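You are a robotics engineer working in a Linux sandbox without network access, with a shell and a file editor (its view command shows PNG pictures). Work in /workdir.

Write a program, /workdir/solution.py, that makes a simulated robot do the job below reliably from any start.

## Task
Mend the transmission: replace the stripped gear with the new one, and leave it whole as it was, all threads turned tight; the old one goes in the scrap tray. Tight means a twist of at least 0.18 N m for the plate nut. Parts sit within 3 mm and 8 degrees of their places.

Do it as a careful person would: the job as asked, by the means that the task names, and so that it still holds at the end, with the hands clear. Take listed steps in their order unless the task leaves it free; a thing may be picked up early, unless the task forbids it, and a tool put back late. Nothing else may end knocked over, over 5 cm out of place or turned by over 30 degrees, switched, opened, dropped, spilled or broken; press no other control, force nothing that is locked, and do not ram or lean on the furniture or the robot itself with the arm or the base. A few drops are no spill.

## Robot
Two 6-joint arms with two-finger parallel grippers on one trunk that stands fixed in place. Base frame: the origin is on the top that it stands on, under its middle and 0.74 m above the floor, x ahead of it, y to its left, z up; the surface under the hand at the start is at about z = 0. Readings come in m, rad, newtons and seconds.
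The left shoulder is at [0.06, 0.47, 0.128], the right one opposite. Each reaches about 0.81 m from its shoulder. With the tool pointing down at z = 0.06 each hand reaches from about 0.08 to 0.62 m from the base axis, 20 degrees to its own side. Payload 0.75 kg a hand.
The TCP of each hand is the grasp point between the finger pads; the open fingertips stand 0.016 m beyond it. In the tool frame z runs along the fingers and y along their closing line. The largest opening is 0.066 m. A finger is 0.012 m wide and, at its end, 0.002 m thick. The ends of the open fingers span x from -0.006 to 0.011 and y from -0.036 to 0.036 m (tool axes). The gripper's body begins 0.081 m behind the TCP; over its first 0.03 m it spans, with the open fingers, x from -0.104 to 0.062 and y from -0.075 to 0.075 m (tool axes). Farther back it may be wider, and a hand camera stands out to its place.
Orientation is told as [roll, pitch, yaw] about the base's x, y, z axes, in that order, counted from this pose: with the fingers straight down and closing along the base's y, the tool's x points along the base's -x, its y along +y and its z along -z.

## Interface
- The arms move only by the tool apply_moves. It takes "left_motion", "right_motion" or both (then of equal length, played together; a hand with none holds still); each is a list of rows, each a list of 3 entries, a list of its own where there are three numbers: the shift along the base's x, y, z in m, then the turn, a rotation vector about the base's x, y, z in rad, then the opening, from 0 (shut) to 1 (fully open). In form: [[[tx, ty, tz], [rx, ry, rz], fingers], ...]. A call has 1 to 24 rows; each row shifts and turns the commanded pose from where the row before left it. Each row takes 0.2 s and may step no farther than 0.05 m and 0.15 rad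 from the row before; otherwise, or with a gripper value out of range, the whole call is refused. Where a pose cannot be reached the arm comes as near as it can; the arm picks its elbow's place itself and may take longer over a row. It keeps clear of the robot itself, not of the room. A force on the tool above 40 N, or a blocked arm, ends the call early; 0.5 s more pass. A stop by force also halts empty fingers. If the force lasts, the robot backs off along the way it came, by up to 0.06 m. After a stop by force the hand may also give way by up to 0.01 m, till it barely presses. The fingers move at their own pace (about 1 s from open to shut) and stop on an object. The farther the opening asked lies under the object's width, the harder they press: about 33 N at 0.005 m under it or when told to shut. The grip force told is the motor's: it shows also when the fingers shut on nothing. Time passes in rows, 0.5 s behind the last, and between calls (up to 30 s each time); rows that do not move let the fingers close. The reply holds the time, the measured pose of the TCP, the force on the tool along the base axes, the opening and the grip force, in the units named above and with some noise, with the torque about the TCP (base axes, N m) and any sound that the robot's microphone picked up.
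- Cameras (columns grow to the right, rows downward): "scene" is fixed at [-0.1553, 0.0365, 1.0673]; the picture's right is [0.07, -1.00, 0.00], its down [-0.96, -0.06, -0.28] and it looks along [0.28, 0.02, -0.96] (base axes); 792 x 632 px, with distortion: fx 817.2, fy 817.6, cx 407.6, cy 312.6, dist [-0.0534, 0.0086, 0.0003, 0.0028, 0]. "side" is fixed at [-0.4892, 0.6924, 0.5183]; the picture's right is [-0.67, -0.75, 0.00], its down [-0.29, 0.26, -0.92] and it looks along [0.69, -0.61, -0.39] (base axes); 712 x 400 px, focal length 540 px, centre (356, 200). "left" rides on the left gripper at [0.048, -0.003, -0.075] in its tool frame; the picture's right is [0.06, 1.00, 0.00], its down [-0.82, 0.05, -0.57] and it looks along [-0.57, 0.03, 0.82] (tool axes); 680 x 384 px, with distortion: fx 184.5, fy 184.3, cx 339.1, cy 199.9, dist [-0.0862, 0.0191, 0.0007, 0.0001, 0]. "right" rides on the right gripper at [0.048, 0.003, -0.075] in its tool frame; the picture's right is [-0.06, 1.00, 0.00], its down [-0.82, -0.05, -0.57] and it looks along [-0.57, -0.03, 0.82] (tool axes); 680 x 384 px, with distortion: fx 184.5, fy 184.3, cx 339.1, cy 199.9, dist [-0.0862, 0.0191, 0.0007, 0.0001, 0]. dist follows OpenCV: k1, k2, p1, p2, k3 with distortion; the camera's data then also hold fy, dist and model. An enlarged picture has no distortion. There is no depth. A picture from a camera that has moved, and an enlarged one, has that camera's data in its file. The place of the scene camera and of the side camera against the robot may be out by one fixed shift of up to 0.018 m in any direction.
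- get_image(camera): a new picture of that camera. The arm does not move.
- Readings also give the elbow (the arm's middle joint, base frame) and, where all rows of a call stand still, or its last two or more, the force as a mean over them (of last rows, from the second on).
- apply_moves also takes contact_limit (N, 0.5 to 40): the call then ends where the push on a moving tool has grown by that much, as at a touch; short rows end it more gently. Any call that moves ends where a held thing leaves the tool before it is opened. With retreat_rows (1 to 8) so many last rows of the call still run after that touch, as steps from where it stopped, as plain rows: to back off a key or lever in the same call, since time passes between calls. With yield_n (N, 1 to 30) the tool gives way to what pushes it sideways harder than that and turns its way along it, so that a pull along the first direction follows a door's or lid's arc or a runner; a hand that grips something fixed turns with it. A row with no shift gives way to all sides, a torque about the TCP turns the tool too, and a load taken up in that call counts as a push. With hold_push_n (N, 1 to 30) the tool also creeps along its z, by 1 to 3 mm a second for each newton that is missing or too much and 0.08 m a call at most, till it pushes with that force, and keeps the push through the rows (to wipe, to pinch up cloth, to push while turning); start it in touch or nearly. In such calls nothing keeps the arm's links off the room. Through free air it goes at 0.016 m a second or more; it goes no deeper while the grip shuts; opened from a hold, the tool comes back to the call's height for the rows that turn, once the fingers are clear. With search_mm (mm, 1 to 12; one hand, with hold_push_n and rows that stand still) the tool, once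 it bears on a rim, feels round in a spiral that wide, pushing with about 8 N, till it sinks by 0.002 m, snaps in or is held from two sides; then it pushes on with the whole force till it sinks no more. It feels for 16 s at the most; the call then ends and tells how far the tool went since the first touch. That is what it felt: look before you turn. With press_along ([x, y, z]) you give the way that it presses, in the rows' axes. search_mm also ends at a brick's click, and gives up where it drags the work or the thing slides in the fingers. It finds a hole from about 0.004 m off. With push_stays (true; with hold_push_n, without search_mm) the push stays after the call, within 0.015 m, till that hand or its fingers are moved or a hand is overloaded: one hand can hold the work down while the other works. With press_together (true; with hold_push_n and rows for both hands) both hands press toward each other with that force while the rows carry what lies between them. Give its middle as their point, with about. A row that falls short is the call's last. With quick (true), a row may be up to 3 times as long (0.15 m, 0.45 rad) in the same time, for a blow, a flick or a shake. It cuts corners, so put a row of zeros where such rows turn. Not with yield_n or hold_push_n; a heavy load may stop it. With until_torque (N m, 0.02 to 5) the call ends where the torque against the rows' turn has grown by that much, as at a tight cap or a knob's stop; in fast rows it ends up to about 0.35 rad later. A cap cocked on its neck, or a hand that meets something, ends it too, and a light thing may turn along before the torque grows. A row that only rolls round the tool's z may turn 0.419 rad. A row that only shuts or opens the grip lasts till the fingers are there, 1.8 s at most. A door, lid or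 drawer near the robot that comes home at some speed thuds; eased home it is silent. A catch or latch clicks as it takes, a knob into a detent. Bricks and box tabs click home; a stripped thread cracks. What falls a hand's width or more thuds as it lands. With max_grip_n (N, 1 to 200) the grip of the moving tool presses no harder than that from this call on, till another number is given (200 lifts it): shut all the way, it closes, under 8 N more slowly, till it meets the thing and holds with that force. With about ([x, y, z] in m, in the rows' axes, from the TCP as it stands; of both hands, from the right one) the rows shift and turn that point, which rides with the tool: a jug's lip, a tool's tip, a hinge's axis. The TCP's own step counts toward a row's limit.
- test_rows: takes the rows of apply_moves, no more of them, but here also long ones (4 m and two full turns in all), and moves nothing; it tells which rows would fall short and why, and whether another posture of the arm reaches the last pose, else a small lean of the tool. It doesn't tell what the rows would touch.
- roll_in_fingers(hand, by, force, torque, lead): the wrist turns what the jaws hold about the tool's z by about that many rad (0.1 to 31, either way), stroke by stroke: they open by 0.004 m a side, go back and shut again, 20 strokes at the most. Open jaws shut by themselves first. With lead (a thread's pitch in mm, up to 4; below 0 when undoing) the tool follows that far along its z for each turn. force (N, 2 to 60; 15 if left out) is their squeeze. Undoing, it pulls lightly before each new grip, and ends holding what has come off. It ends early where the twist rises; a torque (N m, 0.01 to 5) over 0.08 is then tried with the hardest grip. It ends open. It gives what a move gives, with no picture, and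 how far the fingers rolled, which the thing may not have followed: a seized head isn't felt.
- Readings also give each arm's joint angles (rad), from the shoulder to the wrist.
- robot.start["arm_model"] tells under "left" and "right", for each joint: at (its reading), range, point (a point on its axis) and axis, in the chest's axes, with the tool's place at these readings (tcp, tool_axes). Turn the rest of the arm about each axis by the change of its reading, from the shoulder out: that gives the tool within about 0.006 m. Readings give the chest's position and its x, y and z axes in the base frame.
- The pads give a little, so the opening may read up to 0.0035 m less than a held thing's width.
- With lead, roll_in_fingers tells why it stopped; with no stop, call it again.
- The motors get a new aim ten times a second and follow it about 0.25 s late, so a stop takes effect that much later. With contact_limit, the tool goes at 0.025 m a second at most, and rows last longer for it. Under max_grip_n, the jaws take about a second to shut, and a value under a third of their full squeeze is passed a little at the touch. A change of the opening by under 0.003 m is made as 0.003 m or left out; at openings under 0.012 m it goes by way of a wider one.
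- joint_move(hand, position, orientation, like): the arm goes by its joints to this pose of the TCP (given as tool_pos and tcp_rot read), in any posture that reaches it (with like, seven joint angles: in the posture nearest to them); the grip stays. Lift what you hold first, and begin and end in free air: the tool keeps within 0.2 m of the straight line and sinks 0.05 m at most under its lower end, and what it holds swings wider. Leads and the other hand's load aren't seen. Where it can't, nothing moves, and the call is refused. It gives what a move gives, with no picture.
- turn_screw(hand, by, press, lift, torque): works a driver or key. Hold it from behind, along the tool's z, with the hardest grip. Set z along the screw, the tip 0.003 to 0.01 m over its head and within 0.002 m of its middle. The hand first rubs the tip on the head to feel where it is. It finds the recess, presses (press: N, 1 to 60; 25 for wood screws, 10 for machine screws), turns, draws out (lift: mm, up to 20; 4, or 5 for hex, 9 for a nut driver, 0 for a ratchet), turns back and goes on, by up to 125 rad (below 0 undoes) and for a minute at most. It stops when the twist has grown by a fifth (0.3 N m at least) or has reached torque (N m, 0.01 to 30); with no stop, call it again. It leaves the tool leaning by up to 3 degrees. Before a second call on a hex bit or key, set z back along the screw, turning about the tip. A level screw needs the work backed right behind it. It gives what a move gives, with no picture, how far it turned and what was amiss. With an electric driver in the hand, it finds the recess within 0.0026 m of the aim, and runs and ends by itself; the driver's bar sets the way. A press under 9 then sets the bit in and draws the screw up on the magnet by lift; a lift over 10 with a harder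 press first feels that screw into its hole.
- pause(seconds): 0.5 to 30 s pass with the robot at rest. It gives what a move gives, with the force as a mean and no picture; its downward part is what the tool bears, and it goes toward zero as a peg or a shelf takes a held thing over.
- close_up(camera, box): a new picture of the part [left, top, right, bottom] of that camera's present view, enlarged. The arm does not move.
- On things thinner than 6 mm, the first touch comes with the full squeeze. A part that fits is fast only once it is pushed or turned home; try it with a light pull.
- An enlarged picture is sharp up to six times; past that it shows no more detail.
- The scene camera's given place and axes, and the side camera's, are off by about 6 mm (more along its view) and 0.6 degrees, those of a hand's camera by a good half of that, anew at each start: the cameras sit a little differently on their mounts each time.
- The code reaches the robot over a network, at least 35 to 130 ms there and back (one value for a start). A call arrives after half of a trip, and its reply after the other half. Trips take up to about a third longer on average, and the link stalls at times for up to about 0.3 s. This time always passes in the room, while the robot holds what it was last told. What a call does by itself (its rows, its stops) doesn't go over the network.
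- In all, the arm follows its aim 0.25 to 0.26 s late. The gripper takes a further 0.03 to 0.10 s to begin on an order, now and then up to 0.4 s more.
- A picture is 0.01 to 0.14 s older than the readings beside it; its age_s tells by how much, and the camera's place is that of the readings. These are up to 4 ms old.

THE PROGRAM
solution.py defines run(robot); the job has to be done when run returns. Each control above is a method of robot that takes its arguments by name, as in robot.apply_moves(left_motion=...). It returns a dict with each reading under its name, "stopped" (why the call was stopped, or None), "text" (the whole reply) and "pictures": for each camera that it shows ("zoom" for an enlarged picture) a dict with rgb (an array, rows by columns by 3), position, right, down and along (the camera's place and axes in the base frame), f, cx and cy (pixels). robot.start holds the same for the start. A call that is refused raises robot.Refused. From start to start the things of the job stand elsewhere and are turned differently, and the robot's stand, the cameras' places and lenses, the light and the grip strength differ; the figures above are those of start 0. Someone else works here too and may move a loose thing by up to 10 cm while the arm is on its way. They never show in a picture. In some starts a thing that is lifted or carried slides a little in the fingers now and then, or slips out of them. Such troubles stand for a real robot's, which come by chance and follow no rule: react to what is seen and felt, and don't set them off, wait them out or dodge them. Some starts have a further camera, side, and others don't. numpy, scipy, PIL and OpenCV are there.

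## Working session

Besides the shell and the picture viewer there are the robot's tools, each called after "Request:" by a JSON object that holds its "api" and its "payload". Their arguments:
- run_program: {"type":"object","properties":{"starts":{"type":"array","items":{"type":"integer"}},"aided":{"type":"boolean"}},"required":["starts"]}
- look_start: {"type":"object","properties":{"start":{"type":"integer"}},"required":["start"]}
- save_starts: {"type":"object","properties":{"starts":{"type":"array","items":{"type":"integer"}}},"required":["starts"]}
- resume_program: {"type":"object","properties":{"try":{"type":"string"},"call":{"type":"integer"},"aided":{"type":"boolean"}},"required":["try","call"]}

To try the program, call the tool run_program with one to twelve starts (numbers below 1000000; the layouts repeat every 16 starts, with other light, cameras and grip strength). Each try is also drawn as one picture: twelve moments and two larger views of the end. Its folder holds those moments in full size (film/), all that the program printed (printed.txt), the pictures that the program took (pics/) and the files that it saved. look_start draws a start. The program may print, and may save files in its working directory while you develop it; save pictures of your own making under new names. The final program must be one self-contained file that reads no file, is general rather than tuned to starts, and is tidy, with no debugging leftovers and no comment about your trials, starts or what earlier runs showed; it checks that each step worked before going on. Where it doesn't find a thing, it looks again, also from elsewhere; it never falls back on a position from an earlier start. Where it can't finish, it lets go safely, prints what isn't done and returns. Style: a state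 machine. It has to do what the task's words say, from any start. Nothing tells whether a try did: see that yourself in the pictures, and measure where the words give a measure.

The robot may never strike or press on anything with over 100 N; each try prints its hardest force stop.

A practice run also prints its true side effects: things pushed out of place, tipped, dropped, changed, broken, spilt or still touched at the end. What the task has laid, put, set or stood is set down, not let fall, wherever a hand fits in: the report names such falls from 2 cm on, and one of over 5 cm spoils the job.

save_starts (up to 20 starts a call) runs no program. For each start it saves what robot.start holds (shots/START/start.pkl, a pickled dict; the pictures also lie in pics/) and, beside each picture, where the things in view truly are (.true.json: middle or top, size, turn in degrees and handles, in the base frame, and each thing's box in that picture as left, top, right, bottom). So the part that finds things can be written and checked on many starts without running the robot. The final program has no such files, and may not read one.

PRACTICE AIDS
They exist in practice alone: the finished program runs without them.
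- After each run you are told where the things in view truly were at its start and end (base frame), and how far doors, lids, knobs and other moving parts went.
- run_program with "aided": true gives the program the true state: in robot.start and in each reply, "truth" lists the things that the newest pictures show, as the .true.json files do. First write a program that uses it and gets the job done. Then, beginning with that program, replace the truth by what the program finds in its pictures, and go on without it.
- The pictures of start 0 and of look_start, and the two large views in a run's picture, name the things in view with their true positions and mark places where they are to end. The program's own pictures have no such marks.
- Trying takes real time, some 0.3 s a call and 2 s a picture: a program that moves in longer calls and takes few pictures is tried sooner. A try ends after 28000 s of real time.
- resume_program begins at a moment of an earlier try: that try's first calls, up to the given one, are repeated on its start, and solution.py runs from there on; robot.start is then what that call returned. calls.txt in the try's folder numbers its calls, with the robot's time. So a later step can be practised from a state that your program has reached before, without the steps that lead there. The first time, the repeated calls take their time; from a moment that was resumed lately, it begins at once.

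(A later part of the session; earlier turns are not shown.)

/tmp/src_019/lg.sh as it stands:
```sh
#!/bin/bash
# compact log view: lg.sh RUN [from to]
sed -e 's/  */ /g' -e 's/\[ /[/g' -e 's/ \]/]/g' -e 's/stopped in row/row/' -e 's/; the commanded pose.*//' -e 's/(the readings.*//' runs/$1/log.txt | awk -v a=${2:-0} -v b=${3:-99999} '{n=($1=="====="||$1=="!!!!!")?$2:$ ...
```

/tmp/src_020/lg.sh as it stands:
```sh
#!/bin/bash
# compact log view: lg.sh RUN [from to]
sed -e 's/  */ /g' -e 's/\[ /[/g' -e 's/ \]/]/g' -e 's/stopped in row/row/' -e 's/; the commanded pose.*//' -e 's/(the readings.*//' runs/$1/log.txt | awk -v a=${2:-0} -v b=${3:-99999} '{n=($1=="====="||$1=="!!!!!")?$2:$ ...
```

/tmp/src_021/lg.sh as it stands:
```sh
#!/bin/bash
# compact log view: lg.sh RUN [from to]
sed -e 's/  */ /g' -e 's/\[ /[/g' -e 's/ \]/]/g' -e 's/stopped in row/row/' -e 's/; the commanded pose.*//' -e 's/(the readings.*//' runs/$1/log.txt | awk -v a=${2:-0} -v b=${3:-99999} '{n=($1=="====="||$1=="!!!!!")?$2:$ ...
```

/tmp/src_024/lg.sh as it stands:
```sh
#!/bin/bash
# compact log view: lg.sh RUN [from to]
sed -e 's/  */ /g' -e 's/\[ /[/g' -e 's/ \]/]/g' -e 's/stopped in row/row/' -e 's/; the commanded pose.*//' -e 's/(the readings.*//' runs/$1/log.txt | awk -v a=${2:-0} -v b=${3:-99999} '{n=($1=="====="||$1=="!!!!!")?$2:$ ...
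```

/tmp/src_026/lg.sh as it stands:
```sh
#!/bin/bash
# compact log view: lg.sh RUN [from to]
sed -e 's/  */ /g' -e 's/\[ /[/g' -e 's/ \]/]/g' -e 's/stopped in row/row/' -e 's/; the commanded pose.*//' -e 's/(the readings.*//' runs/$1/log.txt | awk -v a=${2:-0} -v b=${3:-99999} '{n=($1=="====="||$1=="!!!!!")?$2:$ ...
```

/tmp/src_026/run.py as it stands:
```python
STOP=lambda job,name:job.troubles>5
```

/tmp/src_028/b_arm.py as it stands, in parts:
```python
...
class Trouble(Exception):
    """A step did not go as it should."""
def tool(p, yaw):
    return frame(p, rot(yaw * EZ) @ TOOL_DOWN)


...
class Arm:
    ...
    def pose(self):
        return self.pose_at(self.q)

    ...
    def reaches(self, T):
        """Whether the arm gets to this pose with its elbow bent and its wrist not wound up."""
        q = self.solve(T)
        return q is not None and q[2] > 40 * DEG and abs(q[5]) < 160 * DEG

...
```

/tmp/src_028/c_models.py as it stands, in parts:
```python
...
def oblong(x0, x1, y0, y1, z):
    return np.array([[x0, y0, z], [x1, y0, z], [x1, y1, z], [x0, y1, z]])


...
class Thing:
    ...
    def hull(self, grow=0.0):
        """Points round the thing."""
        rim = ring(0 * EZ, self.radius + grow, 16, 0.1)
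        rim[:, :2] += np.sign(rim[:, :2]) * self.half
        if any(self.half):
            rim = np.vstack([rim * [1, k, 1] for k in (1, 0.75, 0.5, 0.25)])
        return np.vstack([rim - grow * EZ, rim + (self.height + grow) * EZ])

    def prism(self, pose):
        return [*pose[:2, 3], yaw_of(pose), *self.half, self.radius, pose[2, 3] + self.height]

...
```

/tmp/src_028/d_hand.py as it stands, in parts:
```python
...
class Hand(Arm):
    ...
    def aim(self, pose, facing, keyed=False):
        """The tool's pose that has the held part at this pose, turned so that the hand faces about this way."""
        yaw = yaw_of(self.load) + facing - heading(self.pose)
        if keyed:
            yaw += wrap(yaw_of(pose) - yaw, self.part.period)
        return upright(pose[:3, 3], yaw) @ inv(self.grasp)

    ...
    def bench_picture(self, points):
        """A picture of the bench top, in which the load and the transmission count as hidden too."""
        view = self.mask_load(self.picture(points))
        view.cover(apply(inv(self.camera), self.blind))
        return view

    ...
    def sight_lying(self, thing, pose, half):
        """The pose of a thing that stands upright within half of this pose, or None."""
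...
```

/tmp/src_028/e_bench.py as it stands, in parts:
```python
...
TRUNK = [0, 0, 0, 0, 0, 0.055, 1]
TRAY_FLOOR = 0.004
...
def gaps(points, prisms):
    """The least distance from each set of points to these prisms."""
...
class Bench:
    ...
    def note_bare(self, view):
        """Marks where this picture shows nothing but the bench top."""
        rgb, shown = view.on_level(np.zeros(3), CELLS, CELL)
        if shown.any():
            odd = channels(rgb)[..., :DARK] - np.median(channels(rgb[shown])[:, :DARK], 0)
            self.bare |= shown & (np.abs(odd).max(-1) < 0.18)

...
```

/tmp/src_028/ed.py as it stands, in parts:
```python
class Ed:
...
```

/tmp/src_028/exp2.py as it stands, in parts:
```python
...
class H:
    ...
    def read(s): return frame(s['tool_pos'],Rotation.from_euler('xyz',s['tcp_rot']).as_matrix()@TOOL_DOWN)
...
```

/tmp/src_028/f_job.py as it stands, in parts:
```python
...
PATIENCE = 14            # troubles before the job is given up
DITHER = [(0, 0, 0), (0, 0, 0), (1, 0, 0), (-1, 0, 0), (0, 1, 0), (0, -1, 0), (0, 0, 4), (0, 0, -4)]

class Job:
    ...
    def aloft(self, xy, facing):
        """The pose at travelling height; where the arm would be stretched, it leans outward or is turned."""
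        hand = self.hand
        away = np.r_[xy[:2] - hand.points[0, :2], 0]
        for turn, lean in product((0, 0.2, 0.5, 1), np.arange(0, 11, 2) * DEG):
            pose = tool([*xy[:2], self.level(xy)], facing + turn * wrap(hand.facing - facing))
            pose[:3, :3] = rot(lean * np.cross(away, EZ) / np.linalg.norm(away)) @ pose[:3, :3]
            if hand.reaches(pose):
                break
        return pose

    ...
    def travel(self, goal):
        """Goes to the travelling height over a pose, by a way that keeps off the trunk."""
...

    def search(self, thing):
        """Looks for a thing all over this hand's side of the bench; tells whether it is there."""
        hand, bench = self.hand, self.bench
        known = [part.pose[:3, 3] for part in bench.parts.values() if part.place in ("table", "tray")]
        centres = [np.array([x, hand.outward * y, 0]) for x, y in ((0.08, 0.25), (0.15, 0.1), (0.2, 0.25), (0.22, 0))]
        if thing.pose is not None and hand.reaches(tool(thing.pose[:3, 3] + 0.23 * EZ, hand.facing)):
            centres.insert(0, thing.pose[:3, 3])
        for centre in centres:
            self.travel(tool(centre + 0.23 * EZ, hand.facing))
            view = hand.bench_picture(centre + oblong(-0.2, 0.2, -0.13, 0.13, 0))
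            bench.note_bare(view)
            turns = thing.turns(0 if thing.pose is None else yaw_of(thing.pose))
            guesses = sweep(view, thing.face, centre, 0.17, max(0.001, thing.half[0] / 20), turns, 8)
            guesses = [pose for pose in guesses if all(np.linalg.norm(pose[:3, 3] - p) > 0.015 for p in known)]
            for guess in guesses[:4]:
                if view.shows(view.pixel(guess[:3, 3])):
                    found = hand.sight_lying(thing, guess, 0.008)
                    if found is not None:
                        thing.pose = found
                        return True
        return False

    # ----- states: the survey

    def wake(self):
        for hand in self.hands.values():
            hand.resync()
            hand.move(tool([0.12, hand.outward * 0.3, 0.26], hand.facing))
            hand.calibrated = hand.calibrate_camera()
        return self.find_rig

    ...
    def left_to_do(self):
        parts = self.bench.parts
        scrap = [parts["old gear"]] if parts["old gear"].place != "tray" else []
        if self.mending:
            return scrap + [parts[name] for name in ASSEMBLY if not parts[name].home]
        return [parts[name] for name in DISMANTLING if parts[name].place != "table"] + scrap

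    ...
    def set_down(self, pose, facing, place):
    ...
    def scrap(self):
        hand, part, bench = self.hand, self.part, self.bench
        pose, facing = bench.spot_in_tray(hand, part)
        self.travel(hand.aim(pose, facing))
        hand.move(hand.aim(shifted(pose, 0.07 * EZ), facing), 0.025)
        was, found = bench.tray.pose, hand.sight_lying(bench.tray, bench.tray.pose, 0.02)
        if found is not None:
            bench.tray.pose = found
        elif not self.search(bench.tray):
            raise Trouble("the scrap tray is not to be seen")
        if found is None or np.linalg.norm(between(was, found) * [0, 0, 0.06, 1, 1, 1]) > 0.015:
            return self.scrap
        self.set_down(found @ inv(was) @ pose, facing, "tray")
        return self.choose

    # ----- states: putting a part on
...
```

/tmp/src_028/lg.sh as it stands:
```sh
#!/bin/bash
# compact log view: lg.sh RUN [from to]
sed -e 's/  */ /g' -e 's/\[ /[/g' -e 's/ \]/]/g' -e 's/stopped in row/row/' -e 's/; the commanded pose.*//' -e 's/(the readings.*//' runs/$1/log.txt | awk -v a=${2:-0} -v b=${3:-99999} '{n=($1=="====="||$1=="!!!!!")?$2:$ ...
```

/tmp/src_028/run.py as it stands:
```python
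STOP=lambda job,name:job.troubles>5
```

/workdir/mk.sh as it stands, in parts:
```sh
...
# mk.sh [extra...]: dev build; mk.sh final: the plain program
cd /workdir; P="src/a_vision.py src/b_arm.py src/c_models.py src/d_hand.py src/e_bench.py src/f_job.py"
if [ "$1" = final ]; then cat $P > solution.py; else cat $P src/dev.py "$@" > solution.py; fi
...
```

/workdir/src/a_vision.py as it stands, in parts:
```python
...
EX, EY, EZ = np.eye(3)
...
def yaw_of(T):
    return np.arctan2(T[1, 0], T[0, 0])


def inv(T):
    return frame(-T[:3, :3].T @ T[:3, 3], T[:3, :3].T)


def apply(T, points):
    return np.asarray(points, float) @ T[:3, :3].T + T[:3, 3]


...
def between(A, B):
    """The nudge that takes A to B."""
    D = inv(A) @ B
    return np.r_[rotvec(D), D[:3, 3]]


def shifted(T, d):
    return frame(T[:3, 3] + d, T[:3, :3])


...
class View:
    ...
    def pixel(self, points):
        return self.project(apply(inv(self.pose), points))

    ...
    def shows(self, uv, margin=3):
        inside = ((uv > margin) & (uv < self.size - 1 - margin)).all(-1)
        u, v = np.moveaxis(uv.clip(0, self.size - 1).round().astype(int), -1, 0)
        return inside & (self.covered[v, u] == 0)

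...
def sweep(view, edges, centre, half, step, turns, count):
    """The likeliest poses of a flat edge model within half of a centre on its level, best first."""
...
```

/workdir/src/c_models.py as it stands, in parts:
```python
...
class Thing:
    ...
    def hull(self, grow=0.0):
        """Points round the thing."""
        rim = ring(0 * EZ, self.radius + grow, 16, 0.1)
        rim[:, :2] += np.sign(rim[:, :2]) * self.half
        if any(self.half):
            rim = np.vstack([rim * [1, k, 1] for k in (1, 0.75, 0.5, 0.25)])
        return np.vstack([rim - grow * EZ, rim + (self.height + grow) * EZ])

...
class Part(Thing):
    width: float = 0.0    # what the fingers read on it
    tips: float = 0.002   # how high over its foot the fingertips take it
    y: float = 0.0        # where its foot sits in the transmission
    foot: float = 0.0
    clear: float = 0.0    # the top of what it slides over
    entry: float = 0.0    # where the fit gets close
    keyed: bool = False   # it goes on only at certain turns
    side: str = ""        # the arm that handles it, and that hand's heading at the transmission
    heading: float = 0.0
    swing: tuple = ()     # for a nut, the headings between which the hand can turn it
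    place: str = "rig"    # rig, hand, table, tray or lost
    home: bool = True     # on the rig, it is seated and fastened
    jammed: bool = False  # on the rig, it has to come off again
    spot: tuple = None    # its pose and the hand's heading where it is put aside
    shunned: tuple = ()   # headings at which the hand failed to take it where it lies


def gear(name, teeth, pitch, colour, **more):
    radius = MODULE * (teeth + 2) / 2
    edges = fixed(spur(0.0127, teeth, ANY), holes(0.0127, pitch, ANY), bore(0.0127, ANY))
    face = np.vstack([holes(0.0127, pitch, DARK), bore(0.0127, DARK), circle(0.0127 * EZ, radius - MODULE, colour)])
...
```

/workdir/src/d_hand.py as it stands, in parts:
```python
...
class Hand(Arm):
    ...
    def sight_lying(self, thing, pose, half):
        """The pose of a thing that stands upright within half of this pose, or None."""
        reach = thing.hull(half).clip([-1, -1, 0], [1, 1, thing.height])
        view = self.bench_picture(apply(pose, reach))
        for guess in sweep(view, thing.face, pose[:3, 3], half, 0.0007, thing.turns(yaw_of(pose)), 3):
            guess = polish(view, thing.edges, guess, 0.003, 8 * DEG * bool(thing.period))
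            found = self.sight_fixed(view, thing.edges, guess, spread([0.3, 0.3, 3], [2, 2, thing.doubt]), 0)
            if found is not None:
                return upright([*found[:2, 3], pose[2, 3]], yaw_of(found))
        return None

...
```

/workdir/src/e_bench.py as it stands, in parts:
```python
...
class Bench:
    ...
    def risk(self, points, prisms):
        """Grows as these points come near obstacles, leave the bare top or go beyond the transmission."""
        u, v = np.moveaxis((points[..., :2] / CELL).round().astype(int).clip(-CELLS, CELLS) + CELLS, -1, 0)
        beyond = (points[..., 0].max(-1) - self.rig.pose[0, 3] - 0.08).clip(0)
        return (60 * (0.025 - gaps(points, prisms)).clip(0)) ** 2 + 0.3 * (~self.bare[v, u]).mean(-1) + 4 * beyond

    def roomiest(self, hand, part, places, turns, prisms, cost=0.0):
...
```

View /tmp/s.png

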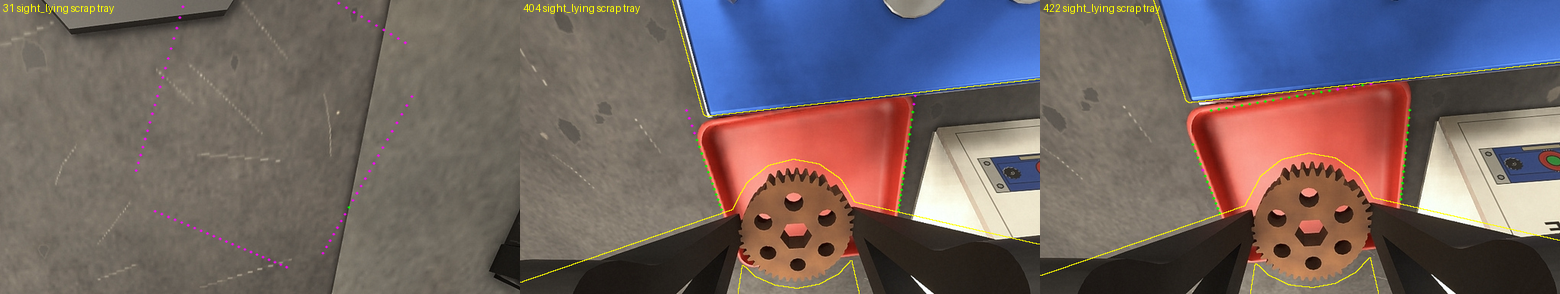

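```bash
cd /workdir; for r in runs/02[468]*; do n=$(grep -c "===== .* scrap old gear" $r/log.txt); echo -n "$(basename $r):$n "; done; echo; src/lg.sh 026_start124 394 436 170 | grep -v "rise<"; src/lg.sh 028_start140 370 400 170 | grep -E "scrap|sight"
```

```text
024_start109:1 024_start112:1 024_start113:1 024_start114:1 024_start115:1 024_start116:1 024_start117:1 024_start118:1 024_start119:1 024_start120:1 024_start121:1 024_start122:1 026_start108:3 026_start113:1 026_start117:1 026_start119:1 026_start123:1 026_start124:5 026_start125:1 026_start126:1 026_start127:1 026_start128:1 026_start129:1 026_start130:2 028_start131:1 028_start132:1 028_start133:1 028_start134:0 028_start135:1 028_start136:1 028_start137:0 028_start138:1 028_start139:1 028_start140:4 028_start141:1 028_start142:1 
394 r scrap t544 [228.1 -16.1 99.8] [0.5 0.4 -0.3] load [230.1 -16. 76.8] [-0. -0.2 149.7] lag [0.8 -0.3 3.6] F [0.0, 1.1, 0.1] Mz 0.02 w 0.0518 32.7 
395 sight_lying scrap tray False share 0.32 n 16 strain 0.1 fits 1 1.1s moved [0. 0. 0.] [0. 0. 0.]
397 r travel<search<scrap t548 [222.5 -15.4 230.2] [-0.1 0.1 90.] load [222.6 -13.3 207.2] [0.4 0.4 -120.] lag [-1.2 -2.3 10.] F [-2.3, -8.4, -4.7] Mz 0.01 w 0.0518 33.0 
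399 sight_lying scrap tray False share 0.15 n 10 strain 0.1 fits 1 1.1s moved [0. 0. 0.] [0. 0. 0.]
400 sight_lying scrap tray False share 0.14 n 10 strain 2.0 fits 1 0.9s moved [0. 0. 0.] [0. 0. 0.]
401 sight_lying scrap tray True share 0.83 n 34 strain 0.0 fits 1 1.3s moved [0.1 -0. 0.] [0.01 0. 0.01] at [219.3 -12. 0.] 94.2 off [10.4 -7.7 0.]
===== 401 scrap old gear
402 r travel<scrap t551 [225.5 -12. 172.6] [0.2 0.1 -0.] load [227.7 -12. 149.6] [0.1 0.2 149.9] lag [0.9 -1.9 4.9] F [0.5, 3.2, 0.9] Mz -0.02 w 0.0518 33.4 
403 r scrap t552 [226. -11.9 98.1] [0.4 0. -0.3] load [228.2 -11.8 75.1] [-0.1 0.2 149.6] lag [-1.2 -0.6 4.6] F [0.4, 0.7, 0.1] Mz 0.0 w 0.0518 32.9 
404 sight_lying scrap tray True share 0.83 n 30 strain 0.2 fits 1 1.1s moved [0. 0. 0.2] [-0.02 -0.01 -0.] at [211.6 -3.1 0.] -175.9 off [-7.7 8.9 0.]
===== 404 scrap old gear
406 r travel<scrap t555 [216.9 -3.8 186.9] [0.2 0.1 -0.2] load [219. -3.8 163.9] [0.1 0.3 149.8] lag [-0. 1.1 10.] F [-2.2, -9.9, -5.3] Mz 0.0 w 0.0518 32.6 
407 r scrap t556 [217.8 -3.8 98.9] [0.5 0. -0.1] load [220. -3.7 75.9] [-0.2 0.2 149.9] lag [1.4 0.8 4.4] F [0.2, 0.8, 0.1] Mz -0.06 w 0.0518 33.4 
408 sight_lying scrap tray False share 0.24 n 9 strain 0.0 fits 1 1.4s moved [0. 0. 0.] [0. 0. 0.]
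410 r travel<search<scrap t560 [213.3 -2.3 231.2] [-0. 0.1 89.8] load [213.4 -0.2 208.2] [0.3 0.4 -120.2] lag [-2.5 -0.9 9.6] F [-2.8, -10.0, -6.3] Mz 0.02 w 0.0518 32.2 
412 sight_lying scrap tray True share 0.81 n 46 strain 0.8 fits 1 0.8s moved [-0. -0.1 0.3] [0.01 -0.02 -0.] at [232.4 -0.6 0.] -176.0 off [-1.7 2.6 0.]
===== 412 scrap old gear
413 r travel<scrap t562 [231. -0.9 161.2] [-0. 0.2 0.1] load [233.1 -1. 138.2] [0.3 0.3 150.] lag [-0.2 -0.7 5.5] F [0.1, 0.0, 1.0] Mz 0.01 w 0.0518 32.5 
414 r scrap t564 [229.9 -1.1 99.] [0.7 0.2 -0.1] load [232. -0.9 76.] [-0.3 -0.1 149.8] lag [-0.8 0.8 4.] F [1.5, 1.5, 0.6] Mz 0.06 w 0.0518 32.8 
415 sight_lying scrap tray False share 0.24 n 11 strain 0.1 fits 1 1.0s moved [0. 0. 0.] [0. 0. 0.]
417 r travel<search<scrap t567 [232.1 -0.7 231.3] [0.2 -0.1 89.9] load [232.1 1.5 208.3] [-0. 0.4 -120.1] lag [0.9 -0.8 9.5] F [-4.1, -9.7, -6.0] Mz -0.02 w 0.0518 33.2 
419 sight_lying scrap tray True share 0.93 n 52 strain 1.3 fits 1 1.3s moved [-0.1 -0.1 0.4] [-0. -0.02 -0.01] at [231.8 -0. 0.] -175.9 off [-0.6 0.6 0.]
===== 419 scrap old gear
420 r travel<scrap t569 [230.4 0.7 160.3] [-0.3 -0.2 0.4] load [232.7 0.5 137.3] [0.4 0.8 150.4] lag [-2. -1.6 19.4] F [4.9, 11.4, 0.3] Mz 0.02 w 0.0518 32.6 
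421 r scrap t570 [228.6 0. 99.8] [0.6 0.1 -0.] load [230.7 0.2 76.8] [-0.2 0.1 149.9] lag [1.9 -0.5 3.9] F [0.2, 1.3, 1.0] Mz 0.02 w 0.0518 33.3 
422 sight_lying scrap tray True share 0.90 n 44 strain 0.2 fits 1 0.9s moved [0.1 -0. 0.2] [-0.01 -0.03 0.] at [235.5 -2. 0.] -175.8 off [3.7 -2. 0.]
424 r set_down<scrap t572 [233.2 -1.6 64.4] [0.5 0.1 -0.3] load [235.3 -1.5 41.4] [-0.2 0.1 149.6] lag [1.7 -0.8 3.1] F [0.2, 1.8, 0.8] Mz -0.01 w 0.0518 32.8 
425 sight_held old gear True share 0.88 n 193 strain 0.1 fits 1 1.0s grasp [-2.4 -0.1 23.1] [0.1 0.5 150.] change [-0.1 0.1 0. -0.2 -0.1 -0.1]
426 r set_down<scrap t574 [234.6 -2.2 37.5] [0.4 0.5 -0.2] load [236.9 -2.1 14.3] [-0. -0.1 149.7] lag [0.3 -0.3 4.6] F [1.2, 1.3, 2.0] Mz 0.03 w 0.0518 32.8 
427 r settle<set_down<scrap t574 [234.1 -2.7 33.8] [0.6 0.5 0.] load [236.4 -2.5 10.7] [-0.1 -0.2 150.] lag [-1.7 1. 4.7] F [0.0, 1.3, 0.8] Mz -0.02 w 0.0518 33.5 
428 r set_down<scrap t576 [232.7 -0.8 28.4] [0.7 0.4 0.2] load [234.9 -0.6 5.3] [-0.3 -0.2 150.2] lag [-0.8 1.5 6.1] F [0.2, 0.1, 0.9] Mz 0.0 w 0.0518 33.5 
429 r set_down<scrap t576 [232.5 -0.9 28.] [0.6 0.1 0.5] load [234.8 -0.7 4.9] [-0.4 0.1 150.5] lag [0.9 -1. 1.8] F [-0.8, -2.0, 5.2] Mz -0.02 w 0.0518 33.4 
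430 r set_down<scrap t578 [232.5 -0.5 28.] [0.8 0.4 0.3] load [234.8 -0.3 4.8] [-0.4 -0.2 150.2] lag [1.2 -1.4 -1.2] F [-1.1, -2.0, 11.0] Mz 0.03 w 0.0518 32.8 
431 r set_fingers<let_go<set_down t580 [232.2 -0.7 28.2] [0.7 0.4 0.3] load [234.4 -0.4 5.] [-0.3 -0.2 150.3] lag [0.7 3. 12.5] F [-0.4, -2.6, -0.5] Mz -0.01 w 0.0649 0.0
432 r set_down<scrap t581 [231.6 -0.5 75.2] [0.7 0.5 0.4] lag [1.7 3. 23.9] F [0.2, 0.8, -3.0] Mz 0.02 w 0.0649 0.0 
433 sight_lying old gear True share 0.86 n 221 strain 0.1 fits 1 0.9s moved [0. -0. -0.4] [0.03 0.01 0.] at [234.6 -0.3 4.] 150.2 off [-0.2 -0.1 0.]
===== 433 choose old gear
435 r travel<stand_by<use t585 [140.8 -249.2 191.1] [-0.3 -0.2 90.6] lag [-1.5 -3.5 2.5] F [0.0, 4.0, 1.9] Mz 0.03 w 0.0649 0.0 
436 r travel<stand_by<use t587 [119.8 -300.3 237.4] [0.1 0.2 90.1] lag [-1.4 -0.6 7.3] F [-1.0, -0.4, -3.0] Mz -0.02 w 0.0649 0.0 
===== 436 pick_up new gear
373 sight_held old gear True share 0.88 n 190 strain 0.2 fits 1 1.1s grasp [0.4 -0.1 19.6] [0.1 -0.3 149.9] change [-0.2 -0. -0.1 -0.2 -0. 0.4]
===== 373 scrap old gear
374 r rise<travel<scrap t526 [137.6 70.2 185.9] [4.6 5.6 -58.3] load [137.6 72.9 166.5] [-1. -7.5 91.4] lag [0.1 -1.2 23.5] F [2.1, 15.0, 1.9] Mz -0.02 w 0.0519 33.0 
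375 r travel<scrap t530 [139.8 -250.6 83.4] [-0.3 0.1 90.1] load [140. -251.1 63.8] [0.3 -0.2 -120.] lag [1.1 -0.5 4.6] F [1.3, 6.0, -1.8] Mz -0.04 w 0.0519 33.5 
376 r travel<scrap t533 [229. -17. 165.6] [0.2 -0.3 0.2] load [228.7 -17. 146.] [-0.3 -0.2 150.1] lag [2.9 3.9 9.8] F [-2.4, -7.3, -3.4] Mz 0.0 w 0.0519 32.9 
377 r scrap t534 [230.2 -17.1 94.6] [-0.2 -0.3 0.] load [229.9 -17.3 75.1] [0.1 0. 149.9] lag [0.3 1.2 3.5] F [1.0, 1.6, 1.4] Mz -0.01 w 0.0519 32.9 
378 sight_lying scrap tray True share 0.83 n 30 strain 0.2 fits 1 1.0s moved [0. -0. 0.2] [-0. -0.01 -0.] at [210.5 -3.5 0.] -175.8 off [-10.5 14.2 0.]
===== 378 scrap old gear
379 r rise<travel<scrap t536 [230.2 -16.9 159.7] [-0.6 -0. 0.] load [229.8 -17.2 140.2] [0.6 0. 149.9] lag [1.5 1.1 24.3] F [1.0, 0.8, -4.9] Mz 0.03 w 0.0519 32.9 
380 r travel<scrap t537 [217.8 -2.5 185.7] [0.3 0.1 0.] load [217.4 -2.5 166.2] [-0.1 -0.6 149.9] lag [-0. 2.2 10.3] F [-4.4, -8.0, -5.4] Mz 0.0 w 0.0519 32.9 
381 r scrap t539 [220.2 -2.7 94.8] [-0.1 -0.2 -0.1] load [219.8 -2.8 75.3] [0. -0.1 149.7] lag [0.1 0.7 4.] F [-0.4, 1.6, 0.5] Mz 0.01 w 0.0519 32.6 
382 sight_lying scrap tray False share 0.13 n 4 strain 0.1 fits 1 0.9s moved [0. 0. 0.] [0. 0. 0.]
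384 r travel<search<scrap t542 [209.9 -3.7 231.9] [-0. -0.5 89.9] load [210. -3.9 212.4] [-0.1 0.1 -120.2] lag [-0.5 0.7 10.5] F [-2.9, -9.4, -6.2] Mz 0.04 w 0.0519 32.9 
386 sight_lying scrap tray True share 0.92 n 46 strain 1.1 fits 1 0.8s moved [-0. -0.1 0.3] [0.01 -0.02 -0.01] at [231.3 -1.4 0.] -175.8 off [-1.7 -0.5 0.]
===== 386 scrap old gear
387 r travel<scrap t545 [233.4 -1.9 160.3] [-0.1 -0.2 -0.1] load [233. -2.1 140.8] [0.1 -0.1 149.7] lag [1.3 0.5 4.6] F [0.3, 1.7, 1.1] Mz -0.01 w 0.0519 32.8 
388 r scrap t546 [231.8 -1.3 95.1] [-0.2 -0.2 -0.] load [231.5 -1.5 75.6] [0.1 -0. 149.8] lag [-0.6 1.9 3.7] F [0.5, 1.4, 0.9] Mz 0.0 w 0.0519 32.7 
389 sight_lying scrap tray False share 0.20 n 9 strain 0.1 fits 1 1.4s moved [0. 0. 0.] [0. 0. 0.]
391 r travel<search<scrap t550 [231.6 -2. 231.5] [-0.3 -0.5 90.2] load [231.8 -2.2 211.9] [0.1 0.3 -119.9] lag [0.6 0.8 9.5] F [-4.5, -10.3, -6.0] Mz 0.03 w 0.0519 32.3 
393 sight_lying scrap tray True share 0.94 n 50 strain 1.3 fits 1 0.8s moved [0. -0.2 0.4] [0.02 -0.01 0.01] at [231.7 -1.4 0.] -175.8 off [0.4 2.6 0.]
===== 393 scrap old gear
394 r travel<scrap t552 [231.3 -0.8 157.6] [-0.2 0.3 0.1] load [230.8 -0.9 138.] [0.4 -0.4 149.9] lag [0.3 0.9 4.9] F [-0.4, 1.5, 1.2] Mz 0.01 w 0.0519 32.9 
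395 r scrap t553 [232.4 -0.7 95.] [-0.2 -0.1 -0.] load [232.1 -0.9 75.5] [0.2 -0.1 149.8] lag [-0.8 1.2 3.4] F [-0.5, 1.0, 0.7] Mz -0.04 w 0.0519 33.7 
396 sight_lying scrap tray True share 0.57 n 30 strain 0.1 fits 1 0.9s moved [-0.1 0.1 0.1] [-0.02 0.01 -0.01] at [232. -2.5 0.] -178.6 off [0.3 -1.2 0.]
398 r set_down<scrap t554 [232.6 -3.6 58.1] [-0. -0.5 0.1] load [232.4 -3.7 38.5] [-0.1 0.1 149.9] lag [0.4 2.1 4.5] F [1.2, 1.2, 0.6] Mz 0.02 w 0.0519 32.8 
399 sight_held old gear True share 0.89 n 190 strain 0.1 fits 1 1.0s grasp [0.2 -0.1 19.7] [0. -0.3 149.9] change [-0.1 0.1 -0. -0.2 -0.1 -0.1]
400 r set_down<scrap t556 [232.6 -3.3 34.1] [0. -0.5 0.1] load [232.6 -3.3 14.5] [-0.2 0.2 150.] lag [-0.5 2.9 4.7] F [0.2, 1.0, 0.2] Mz 0.05 w 0.0519 32.1 
```

```bash
cd /workdir; cat > /tmp/q.py <<'EOF'
import re,glob,numpy as np
out=[]
for f in sorted(glob.glob('runs/02[68]*/log.txt')):
    last={}
    for l in open(f):
        m=re.match(r'(\d+) ([lr]) (\S*) t\d+ \[([^\]]*)\]',l)
        if not m: continue
        p=np.array(m[4].split(),float)
        if m[3].startswith('set_fingers') and m[2] in last: out.append((m[3],f[5:17],int(m[1]),m[2],*(p-last[m[2]])))
        last[m[2]]=p
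for k in sorted({o[0] for o in out}):
    a=np.array([o[4:] for o in out if o[0]==k]); print('%-42s %4d dz p1/50/99/max'%(k,len(a)),np.percentile(a[:,2],[0,1,50,99,100]).round(1),'xy',np.percentile(np.hypot(a[:,0],a[:,1]),[50,99,100]).round(1))
for o in sorted(out,key=lambda o:-abs(o[6]))[:14]: print(o[:4],np.round(o[4:],1))
EOF
python3 /tmp/q.py
```

```text
set_fingers<let_go<next_stroke              898 dz p1/50/99/max [-3.3 -1.4  0.   1.8  3. ] xy [0.4 1.7 2.5]
set_fingers<let_go<press_home               154 dz p1/50/99/max [-1.9 -1.7  0.2  3.2  3.9] xy [0.4 1.8 3.8]
set_fingers<let_go<recover                    8 dz p1/50/99/max [0.  0.  0.  0.6 0.6] xy [0.3 0.9 0.9]
set_fingers<let_go<set_down                 206 dz p1/50/99/max [-0.4 -0.3  0.1  0.8  1.1] xy [0.4 2.  2.5]
set_fingers<let_go<tighten                   44 dz p1/50/99/max [-1.1 -1.1  0.   0.4  0.4] xy [0.2 1.3 1.3]
set_fingers<recover                           8 dz p1/50/99/max [0.  0.  0.  1.7 1.8] xy [0.1 0.6 0.6]
set_fingers<shut_on<grip_on_rig             213 dz p1/50/99/max [-3.6 -2.2  0.   2.7  6.1] xy [0.4 1.8 3. ]
set_fingers<shut_on<next_stroke             898 dz p1/50/99/max [-1.8 -1.1  0.   1.2  2.3] xy [0.6 1.8 2.6]
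set_fingers<shut_on<pick_up                 201 dz p1/50/99/max [-0.8 -0.7  0.   0.5  1. ] xy [0.4 1.6 1.8]
('set_fingers<shut_on<grip_on_rig', '028_start138', 250, 'r') [0.1 2.1 6.1]
('set_fingers<let_go<press_home', '026_start130', 572, 'r') [-0.6  0.6  3.9]
('set_fingers<shut_on<grip_on_rig', '026_start125', 371, 'r') [ 0.1 -0.9 -3.6]
('set_fingers<shut_on<grip_on_rig', '026_start127', 372, 'r') [ 1.5 -2.6 -3.4]
('set_fingers<let_go<press_home', '028_start132', 548, 'r') [0.7 0.4 3.4]
('set_fingers<let_go<next_stroke', '028_start132', 664, 'r') [-0.7  0.6 -3.3]
('set_fingers<let_go<next_stroke', '028_start136', 163, 'r') [ 0.3 -0.3  3. ]
('set_fingers<let_go<press_home', '028_start142', 495, 'r') [ 0.1 -0.5  3. ]
('set_fingers<let_go<press_home', '026_start129', 567, 'r') [-0.1  0.4  2.9]
('set_fingers<let_go<press_home', '028_start133', 810, 'r') [0.3 0.7 2.9]
('set_fingers<shut_on<grip_on_rig', '028_start132', 265, 'r') [-0.1 -0.2  2.7]
('set_fingers<shut_on<grip_on_rig', '028_start140', 367, 'r') [-0.3 -0.4  2.7]
('set_fingers<shut_on<grip_on_rig', '028_start131', 309, 'r') [-0.4  1.3  2.7]
('set_fingers<let_go<press_home', '028_start138', 826, 'r') [0.3 0.9 2.6]
```

```bash
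cd /workdir; cat > /tmp/e.py <<'EOF'
exec(open('/workdir/src/ed.py').read())
rep=Ed('c_models')
rep('''        """Points round the thing."""''','''        """Points on and round the thing."""''')
rep('''            rim = np.vstack([rim * [1, k, 1] for k in (1, 0.75, 0.5, 0.25)])''','''            rim = np.vstack([rim * [j, k, 1] for j in (1, 0.3) for k in (1, 0.75, 0.5, 0.25)])''')
rep('''take it where it lies
''','''take it where it lies

    @property
    def put_aside(self):
        return self.place == "table" and self.spot and np.hypot(*(self.pose - self.spot[0])[:2, 3]) < 0.02
''')
rep=Ed('d_hand')
rep('''        """The pose of a thing that stands upright within half of this pose, or None."""
        reach = thing.hull(half).clip([-1, -1, 0], [1, 1, thing.height])
        view = self.bench_picture(apply(pose, reach))
        for guess in sweep(view, thing.face, pose[:3, 3], half, 0.0007, thing.turns(yaw_of(pose)), 3):
''','''        """The pose of a thing that stands upright within half of this pose (with 0: at it), or None."""
        reach = thing.hull(max(half, 0.008)).clip([-1, -1, 0], [1, 1, thing.height])
        view = self.bench_picture(apply(pose, reach))
        guesses = sweep(view, thing.face, pose[:3, 3], half, 0.0007, thing.turns(yaw_of(pose)), 3) if half else [pose]
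        for guess in guesses:
''')
rep=Ed('e_bench')
rep('''        return (60 * (0.025 - gaps(points, prisms)).clip(0)) ** 2 + 0.3 * (~self.bare[v, u]).mean(-1) + 4 * beyond
''','''        gap = gaps(points, prisms)
        return (60 * (0.025 - gap).clip(0)) ** 2 + 8 * (gap < 0.001) + 0.3 * (~self.bare[v, u]).mean(-1) + 4 * beyond
''')
rep=Ed('f_job')
s=open('/workdir/src/f_job.py').read()
old=s[s.index('    def search(self, thing):'):s.index('    # ----- states: the survey')]
rep(old,'''    def look_round(self, thing, centre):
        """Looks for a thing from over a place on the bench, and notes its pose; tells whether it is seen."""
        hand, bench = self.hand, self.bench
        over = tool([*centre[:2], 0.23], hand.facing)
        if not hand.reaches(over):
            return False
        self.travel(over)
        view = hand.bench_picture(centre + oblong(-0.2, 0.2, -0.13, 0.13, 0))
        bench.note_bare(view)
        taken = [TRUNK] + [part.prism(part.pose) for part in bench.parts.values()
                           if part.place in ("table", "tray") and thing is not bench.tray]
        turns = thing.turns(0 if thing.pose is None else yaw_of(thing.pose))
        guesses = [pose for pose in sweep(view, thing.face, centre, 0.17, max(0.001, thing.half[0] / 20), turns, 16)
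                   if gaps(pose[None, :3, 3], taken) > 0 and view.shows(view.pixel(pose[:3, 3]))]
        for guess in guesses[:4]:
            found = hand.sight_lying(thing, guess, 0.008)
            if found is not None:
                thing.pose = found
                return True
        return False

    def search(self, thing):
        """Looks for a thing all over this hand's side of the bench, then once more from right above it."""
        centres = [] if thing.pose is None else [thing.pose[:3, 3]]
        centres += [np.array([x, self.hand.outward * y, 0]) for x, y in LOOKOUTS]
        for centre in centres:
            if self.look_round(thing, centre):
                if np.linalg.norm(thing.pose[:3, 3] - centre) > 0.05:
                    self.look_round(thing, thing.pose[:3, 3])
                return True
        return False

''')
rep('''DITHER = ''','''LOOKOUTS = ((0.08, 0.25), (0.15, 0.1), (0.2, 0.25), (0.22, 0))
DITHER = ''')
rep('''if parts[name].place != "table"] + scrap''','''if not parts[name].put_aside] + scrap''')
rep('''        was, found = bench.tray.pose, hand.sight_lying(bench.tray, bench.tray.pose, 0.02)
        if found is not None:
            bench.tray.pose = found
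        elif not self.search(bench.tray):
            raise Trouble("the scrap tray is not to be seen")
        if found is None or np.linalg.norm(between(was, found) * [0, 0, 0.06, 1, 1, 1]) > 0.015:
            return self.scrap
        self.set_down(found @ inv(was) @ pose, facing, "tray")
        return self.choose
''','''        was = bench.tray.pose
        if hand.sight_lying(bench.tray, was, 0) is None:
            if not self.search(bench.tray):
                raise Trouble("the scrap tray is not to be seen")
            if np.linalg.norm(between(was, bench.tray.pose) * [0, 0, 0.06, 1, 1, 1]) > 0.01:
                return self.scrap
            self.travel(hand.aim(pose, facing))
        self.set_down(pose, facing, "tray")
        return self.choose
''')
rep('''        hand = self.hand
        self.travel(tool(old.pose[:3, 3], old.heading))
        found = hand.sight_lying(tray, tray.pose, 0.02)
        if found is None and self.search(tray):
            found = tray.pose
            self.travel(tool(found[:3, 3], old.heading))
        if found is None or hand.sight_lying(old, shifted(found, TRAY_FLOOR * EZ), 0.04) is None:
''','''        if not self.search(tray):
            raise Trouble("the scrap tray is not to be seen")
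        self.travel(tool(tray.pose[:3, 3], old.heading))
        if self.hand.sight_lying(old, shifted(tray.pose, TRAY_FLOOR * EZ), 0.04) is None:
''')
EOF
python3 /tmp/e.py; cat src/ed.py; ./mk.sh src/run.py; grep -h "sight_lying scrap tray True" runs/028*/log.txt | cut -c1-170 | awk '{$2="";$3="";$4="";$5="";$10="";$11="";$12="";$13="";$14="";$15=""; print}' | head -40
```

```text
class Ed:
    def __init__(s, p): s.p='/workdir/src/'+p+'.py'; s.s=open(s.p).read()
    def __call__(s, a, b):
        assert s.s.count(a)==1, (s.s.count(a), a)
        s.s=s.s.replace(a,b); open(s.p,'w').write(s.s)
1815 solution.py
31     share 0.98 n 65       [ 0.9 -0.3 -0.9] [-0.06 -0.02 -0.03] at [ 227. -211.7 0. ] 1.4 off [2. 0.8 0. ]
384     share 0.98 n 51       [0.1 0.3 0.3] [ 0.09 -0.02 0.01] at [ 231.3 -213. 0. ] 1.5 off [ 4.3 -1.3 0. ]
831     share 1.00 n 88       [-0.1 0.2 0.4] [-0.04 0.06 0. ] at [ 231.3 -213.2 0. ] 1.4 off [-0.1 -0.2 0. ]
31     share 0.93 n 65       [-0.2 0. 0. ] [-0. 0.02 0.01] at [ 228.3 -217.4 0. ] 1.3 off [0.8 2.6 0. ]
366     share 1.00 n 56       [0.2 0.1 0.2] [ 0.02 0.04 -0.01] at [ 230.5 -219.4 0. ] 1.5 off [ 2.1 -1.9 0. ]
789     share 1.00 n 88       [-0.1 0.2 0.4] [-0.04 0.07 0. ] at [ 231.4 -218.9 0. ] 1.6 off [1. 0.4 0. ]
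31     share 0.97 n 58       [ 3.1 -0.8 -1.1] [-0. -0.1 -0.05] at [ 245.4 -205. 0. ] 2.4 off [2.9 5. 0. ]
375     share 1.00 n 55       [0.1 0. 0.2] [ 0.02 0.02 -0.01] at [ 248.9 -208.1 0. ] 2.5 off [ 3.5 -3.1 0. ]
816     share 1.00 n 88       [-0.1 0.2 0.3] [-0.02 0.06 0. ] at [ 250.9 -207.6 0. ] 2.5 off [2. 0.5 0. ]
31     share 0.96 n 66       [ 0.6 -0.2 -0.4] [-0.01 0. -0.01] at [ 213.5 -223.9 0. ] 0.6 off [1. 1.1 0. ]
31     share 0.97 n 64       [-0.3 0. 0. ] [-0.01 0.02 0.01] at [ 227.6 -218.1 0. ] 1.2 off [2.6 1.9 0. ]
398     share 1.00 n 57       [0.2 0. 0.1] [ 0.01 0.03 -0. ] at [ 234.4 -218. 0. ] 1.0 off [6.8 0.1 0. ]
826     share 0.98 n 86       [ 0.2 -0.1 0.4] [-0.06 -0.02 -0. ] at [ 235. -217.4 0. ] 0.6 off [0.6 0.6 0. ]
31     share 0.95 n 63       [ 1.2 -0.4 -1.1] [-0.07 -0.02 -0.03] at [ 241.2 -213.5 0. ] 2.8 off [ 3.7 -1. 0. ]
388     share 1.00 n 56       [0.1 0. 0.1] [ 0.01 0.01 -0. ] at [ 246. -214. 0.] 2.9 off [ 4.8 -0.6 0. ]
881     share 1.00 n 88       [-0.1 0.1 0.3] [-0.01 0.05 0. ] at [ 249. -212.7 0. ] 3.0 off [3.1 1.3 0. ]
31     share 0.97 n 72       [-0.4 0. 0.1] [-0.02 0.01 0.02] at [ 237.7 -217.3 0. ] 0.4 off [5.2 2.7 0. ]
31     share 0.97 n 64       [ 1.4 -0.5 -1.3] [-0.07 0.01 -0.02] at [ 227. -216.8 0. ] 0.3 off [2. 0.7 0. ]
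393     share 1.00 n 51       [0.1 0.1 0.2] [ 0.03 0. -0. ] at [ 231.7 -216.4 0. ] 0.3 off [4.8 0.4 0. ]
832     share 1.00 n 87       [0.2 0. 0.6] [-0.09 0.01 -0.01] at [ 232.1 -216.3 0. ] 0.2 off [0.3 0.1 0. ]
31     share 0.86 n 61       [ 1. -0.3 -0.5] [-0.01 0.03 -0.01] at [ 207.3 -227.5 0. ] -1.2 off [2.3 0. 0. ]
395     share 0.98 n 46       [-0. 0.2 0.3] [ 0.05 -0.03 0.01] at [ 207.6 -225.1 0. ] -1.3 off [0.3 2.4 0. ]
845     share 0.89 n 78       [ 0.2 -0. 0.5] [-0.09 -0.01 -0.01] at [ 211.7 -225.3 0. ] -1.7 off [ 4. -0.2 0. ]
38     share 0.70 n 38       [ 1. 0.5 -0.2] [ 0.11 -0.05 0.01] at [221.1 -17.6 0. ] -86.2 off [-3.9 2.4 0. ]
378     share 0.83 n 30       [ 0. -0. 0.2] [-0. -0.01 -0. ] at [210.5 -3.5 0. ] -175.8 off [-10.5 14.2 0.
386     share 0.92 n 46       [-0. -0.1 0.3] [ 0.01 -0.02 -0.01] at [231.3 -1.4 0. ] -175.8 off [-1.7 -0.5 0. ]
393     share 0.94 n 50       [ 0. -0.2 0.4] [ 0.02 -0.01 0.01] at [231.7 -1.4 0. ] -175.8 off [0.4 2.6 0. ]
396     share 0.57 n 30       [-0.1 0.1 0.1] [-0.02 0.01 -0.01] at [232. -2.5 0. ] -178.6 off [ 0.3 -1.2 0. ]
822     share 0.92 n 79       [-0.1 0.1 0.4] [-0.05 0.07 -0.01] at [233.3 -2. 0. ] -175.7 off [1.3 0.5 0. ]
31     share 0.82 n 64       [-0.4 0. 0.4] [-0.01 0.01 0.03] at [ 214.3 -224.4 0. ] -0.4 off [4.3 3.1 0. ]
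366     share 1.00 n 53       [0.2 0.1 0.2] [0.05 0.01 0. ] at [ 214.5 -224. 0. ] -0.4 off [0.2 0.4 0. ]
806     share 0.99 n 87       [-0.1 0.1 0.3] [-0.01 0.06 0. ] at [ 214.4 -224.9 0. ] -0.3 off [-0. -0.8 0. ]
31     share 0.96 n 66       [ 2.6 -0.7 -1. ] [-0. -0.01 -0.02] at [ 226.2 -222.1 0. ] 1.6 off [3.7 0.4 0. ]
381     share 1.00 n 55       [0.2 0.4 0.4] [0.11 0.04 0.01] at [ 227.1 -223.4 0. ] 1.9 off [ 0.8 -1.3 0. ]
825     share 1.00 n 87       [-0.1 0.3 0.4] [-0.04 0.09 0. ] at [ 228.1 -225.1 0. ] 1.9 off [ 1.1 -1.7 0. ]
```

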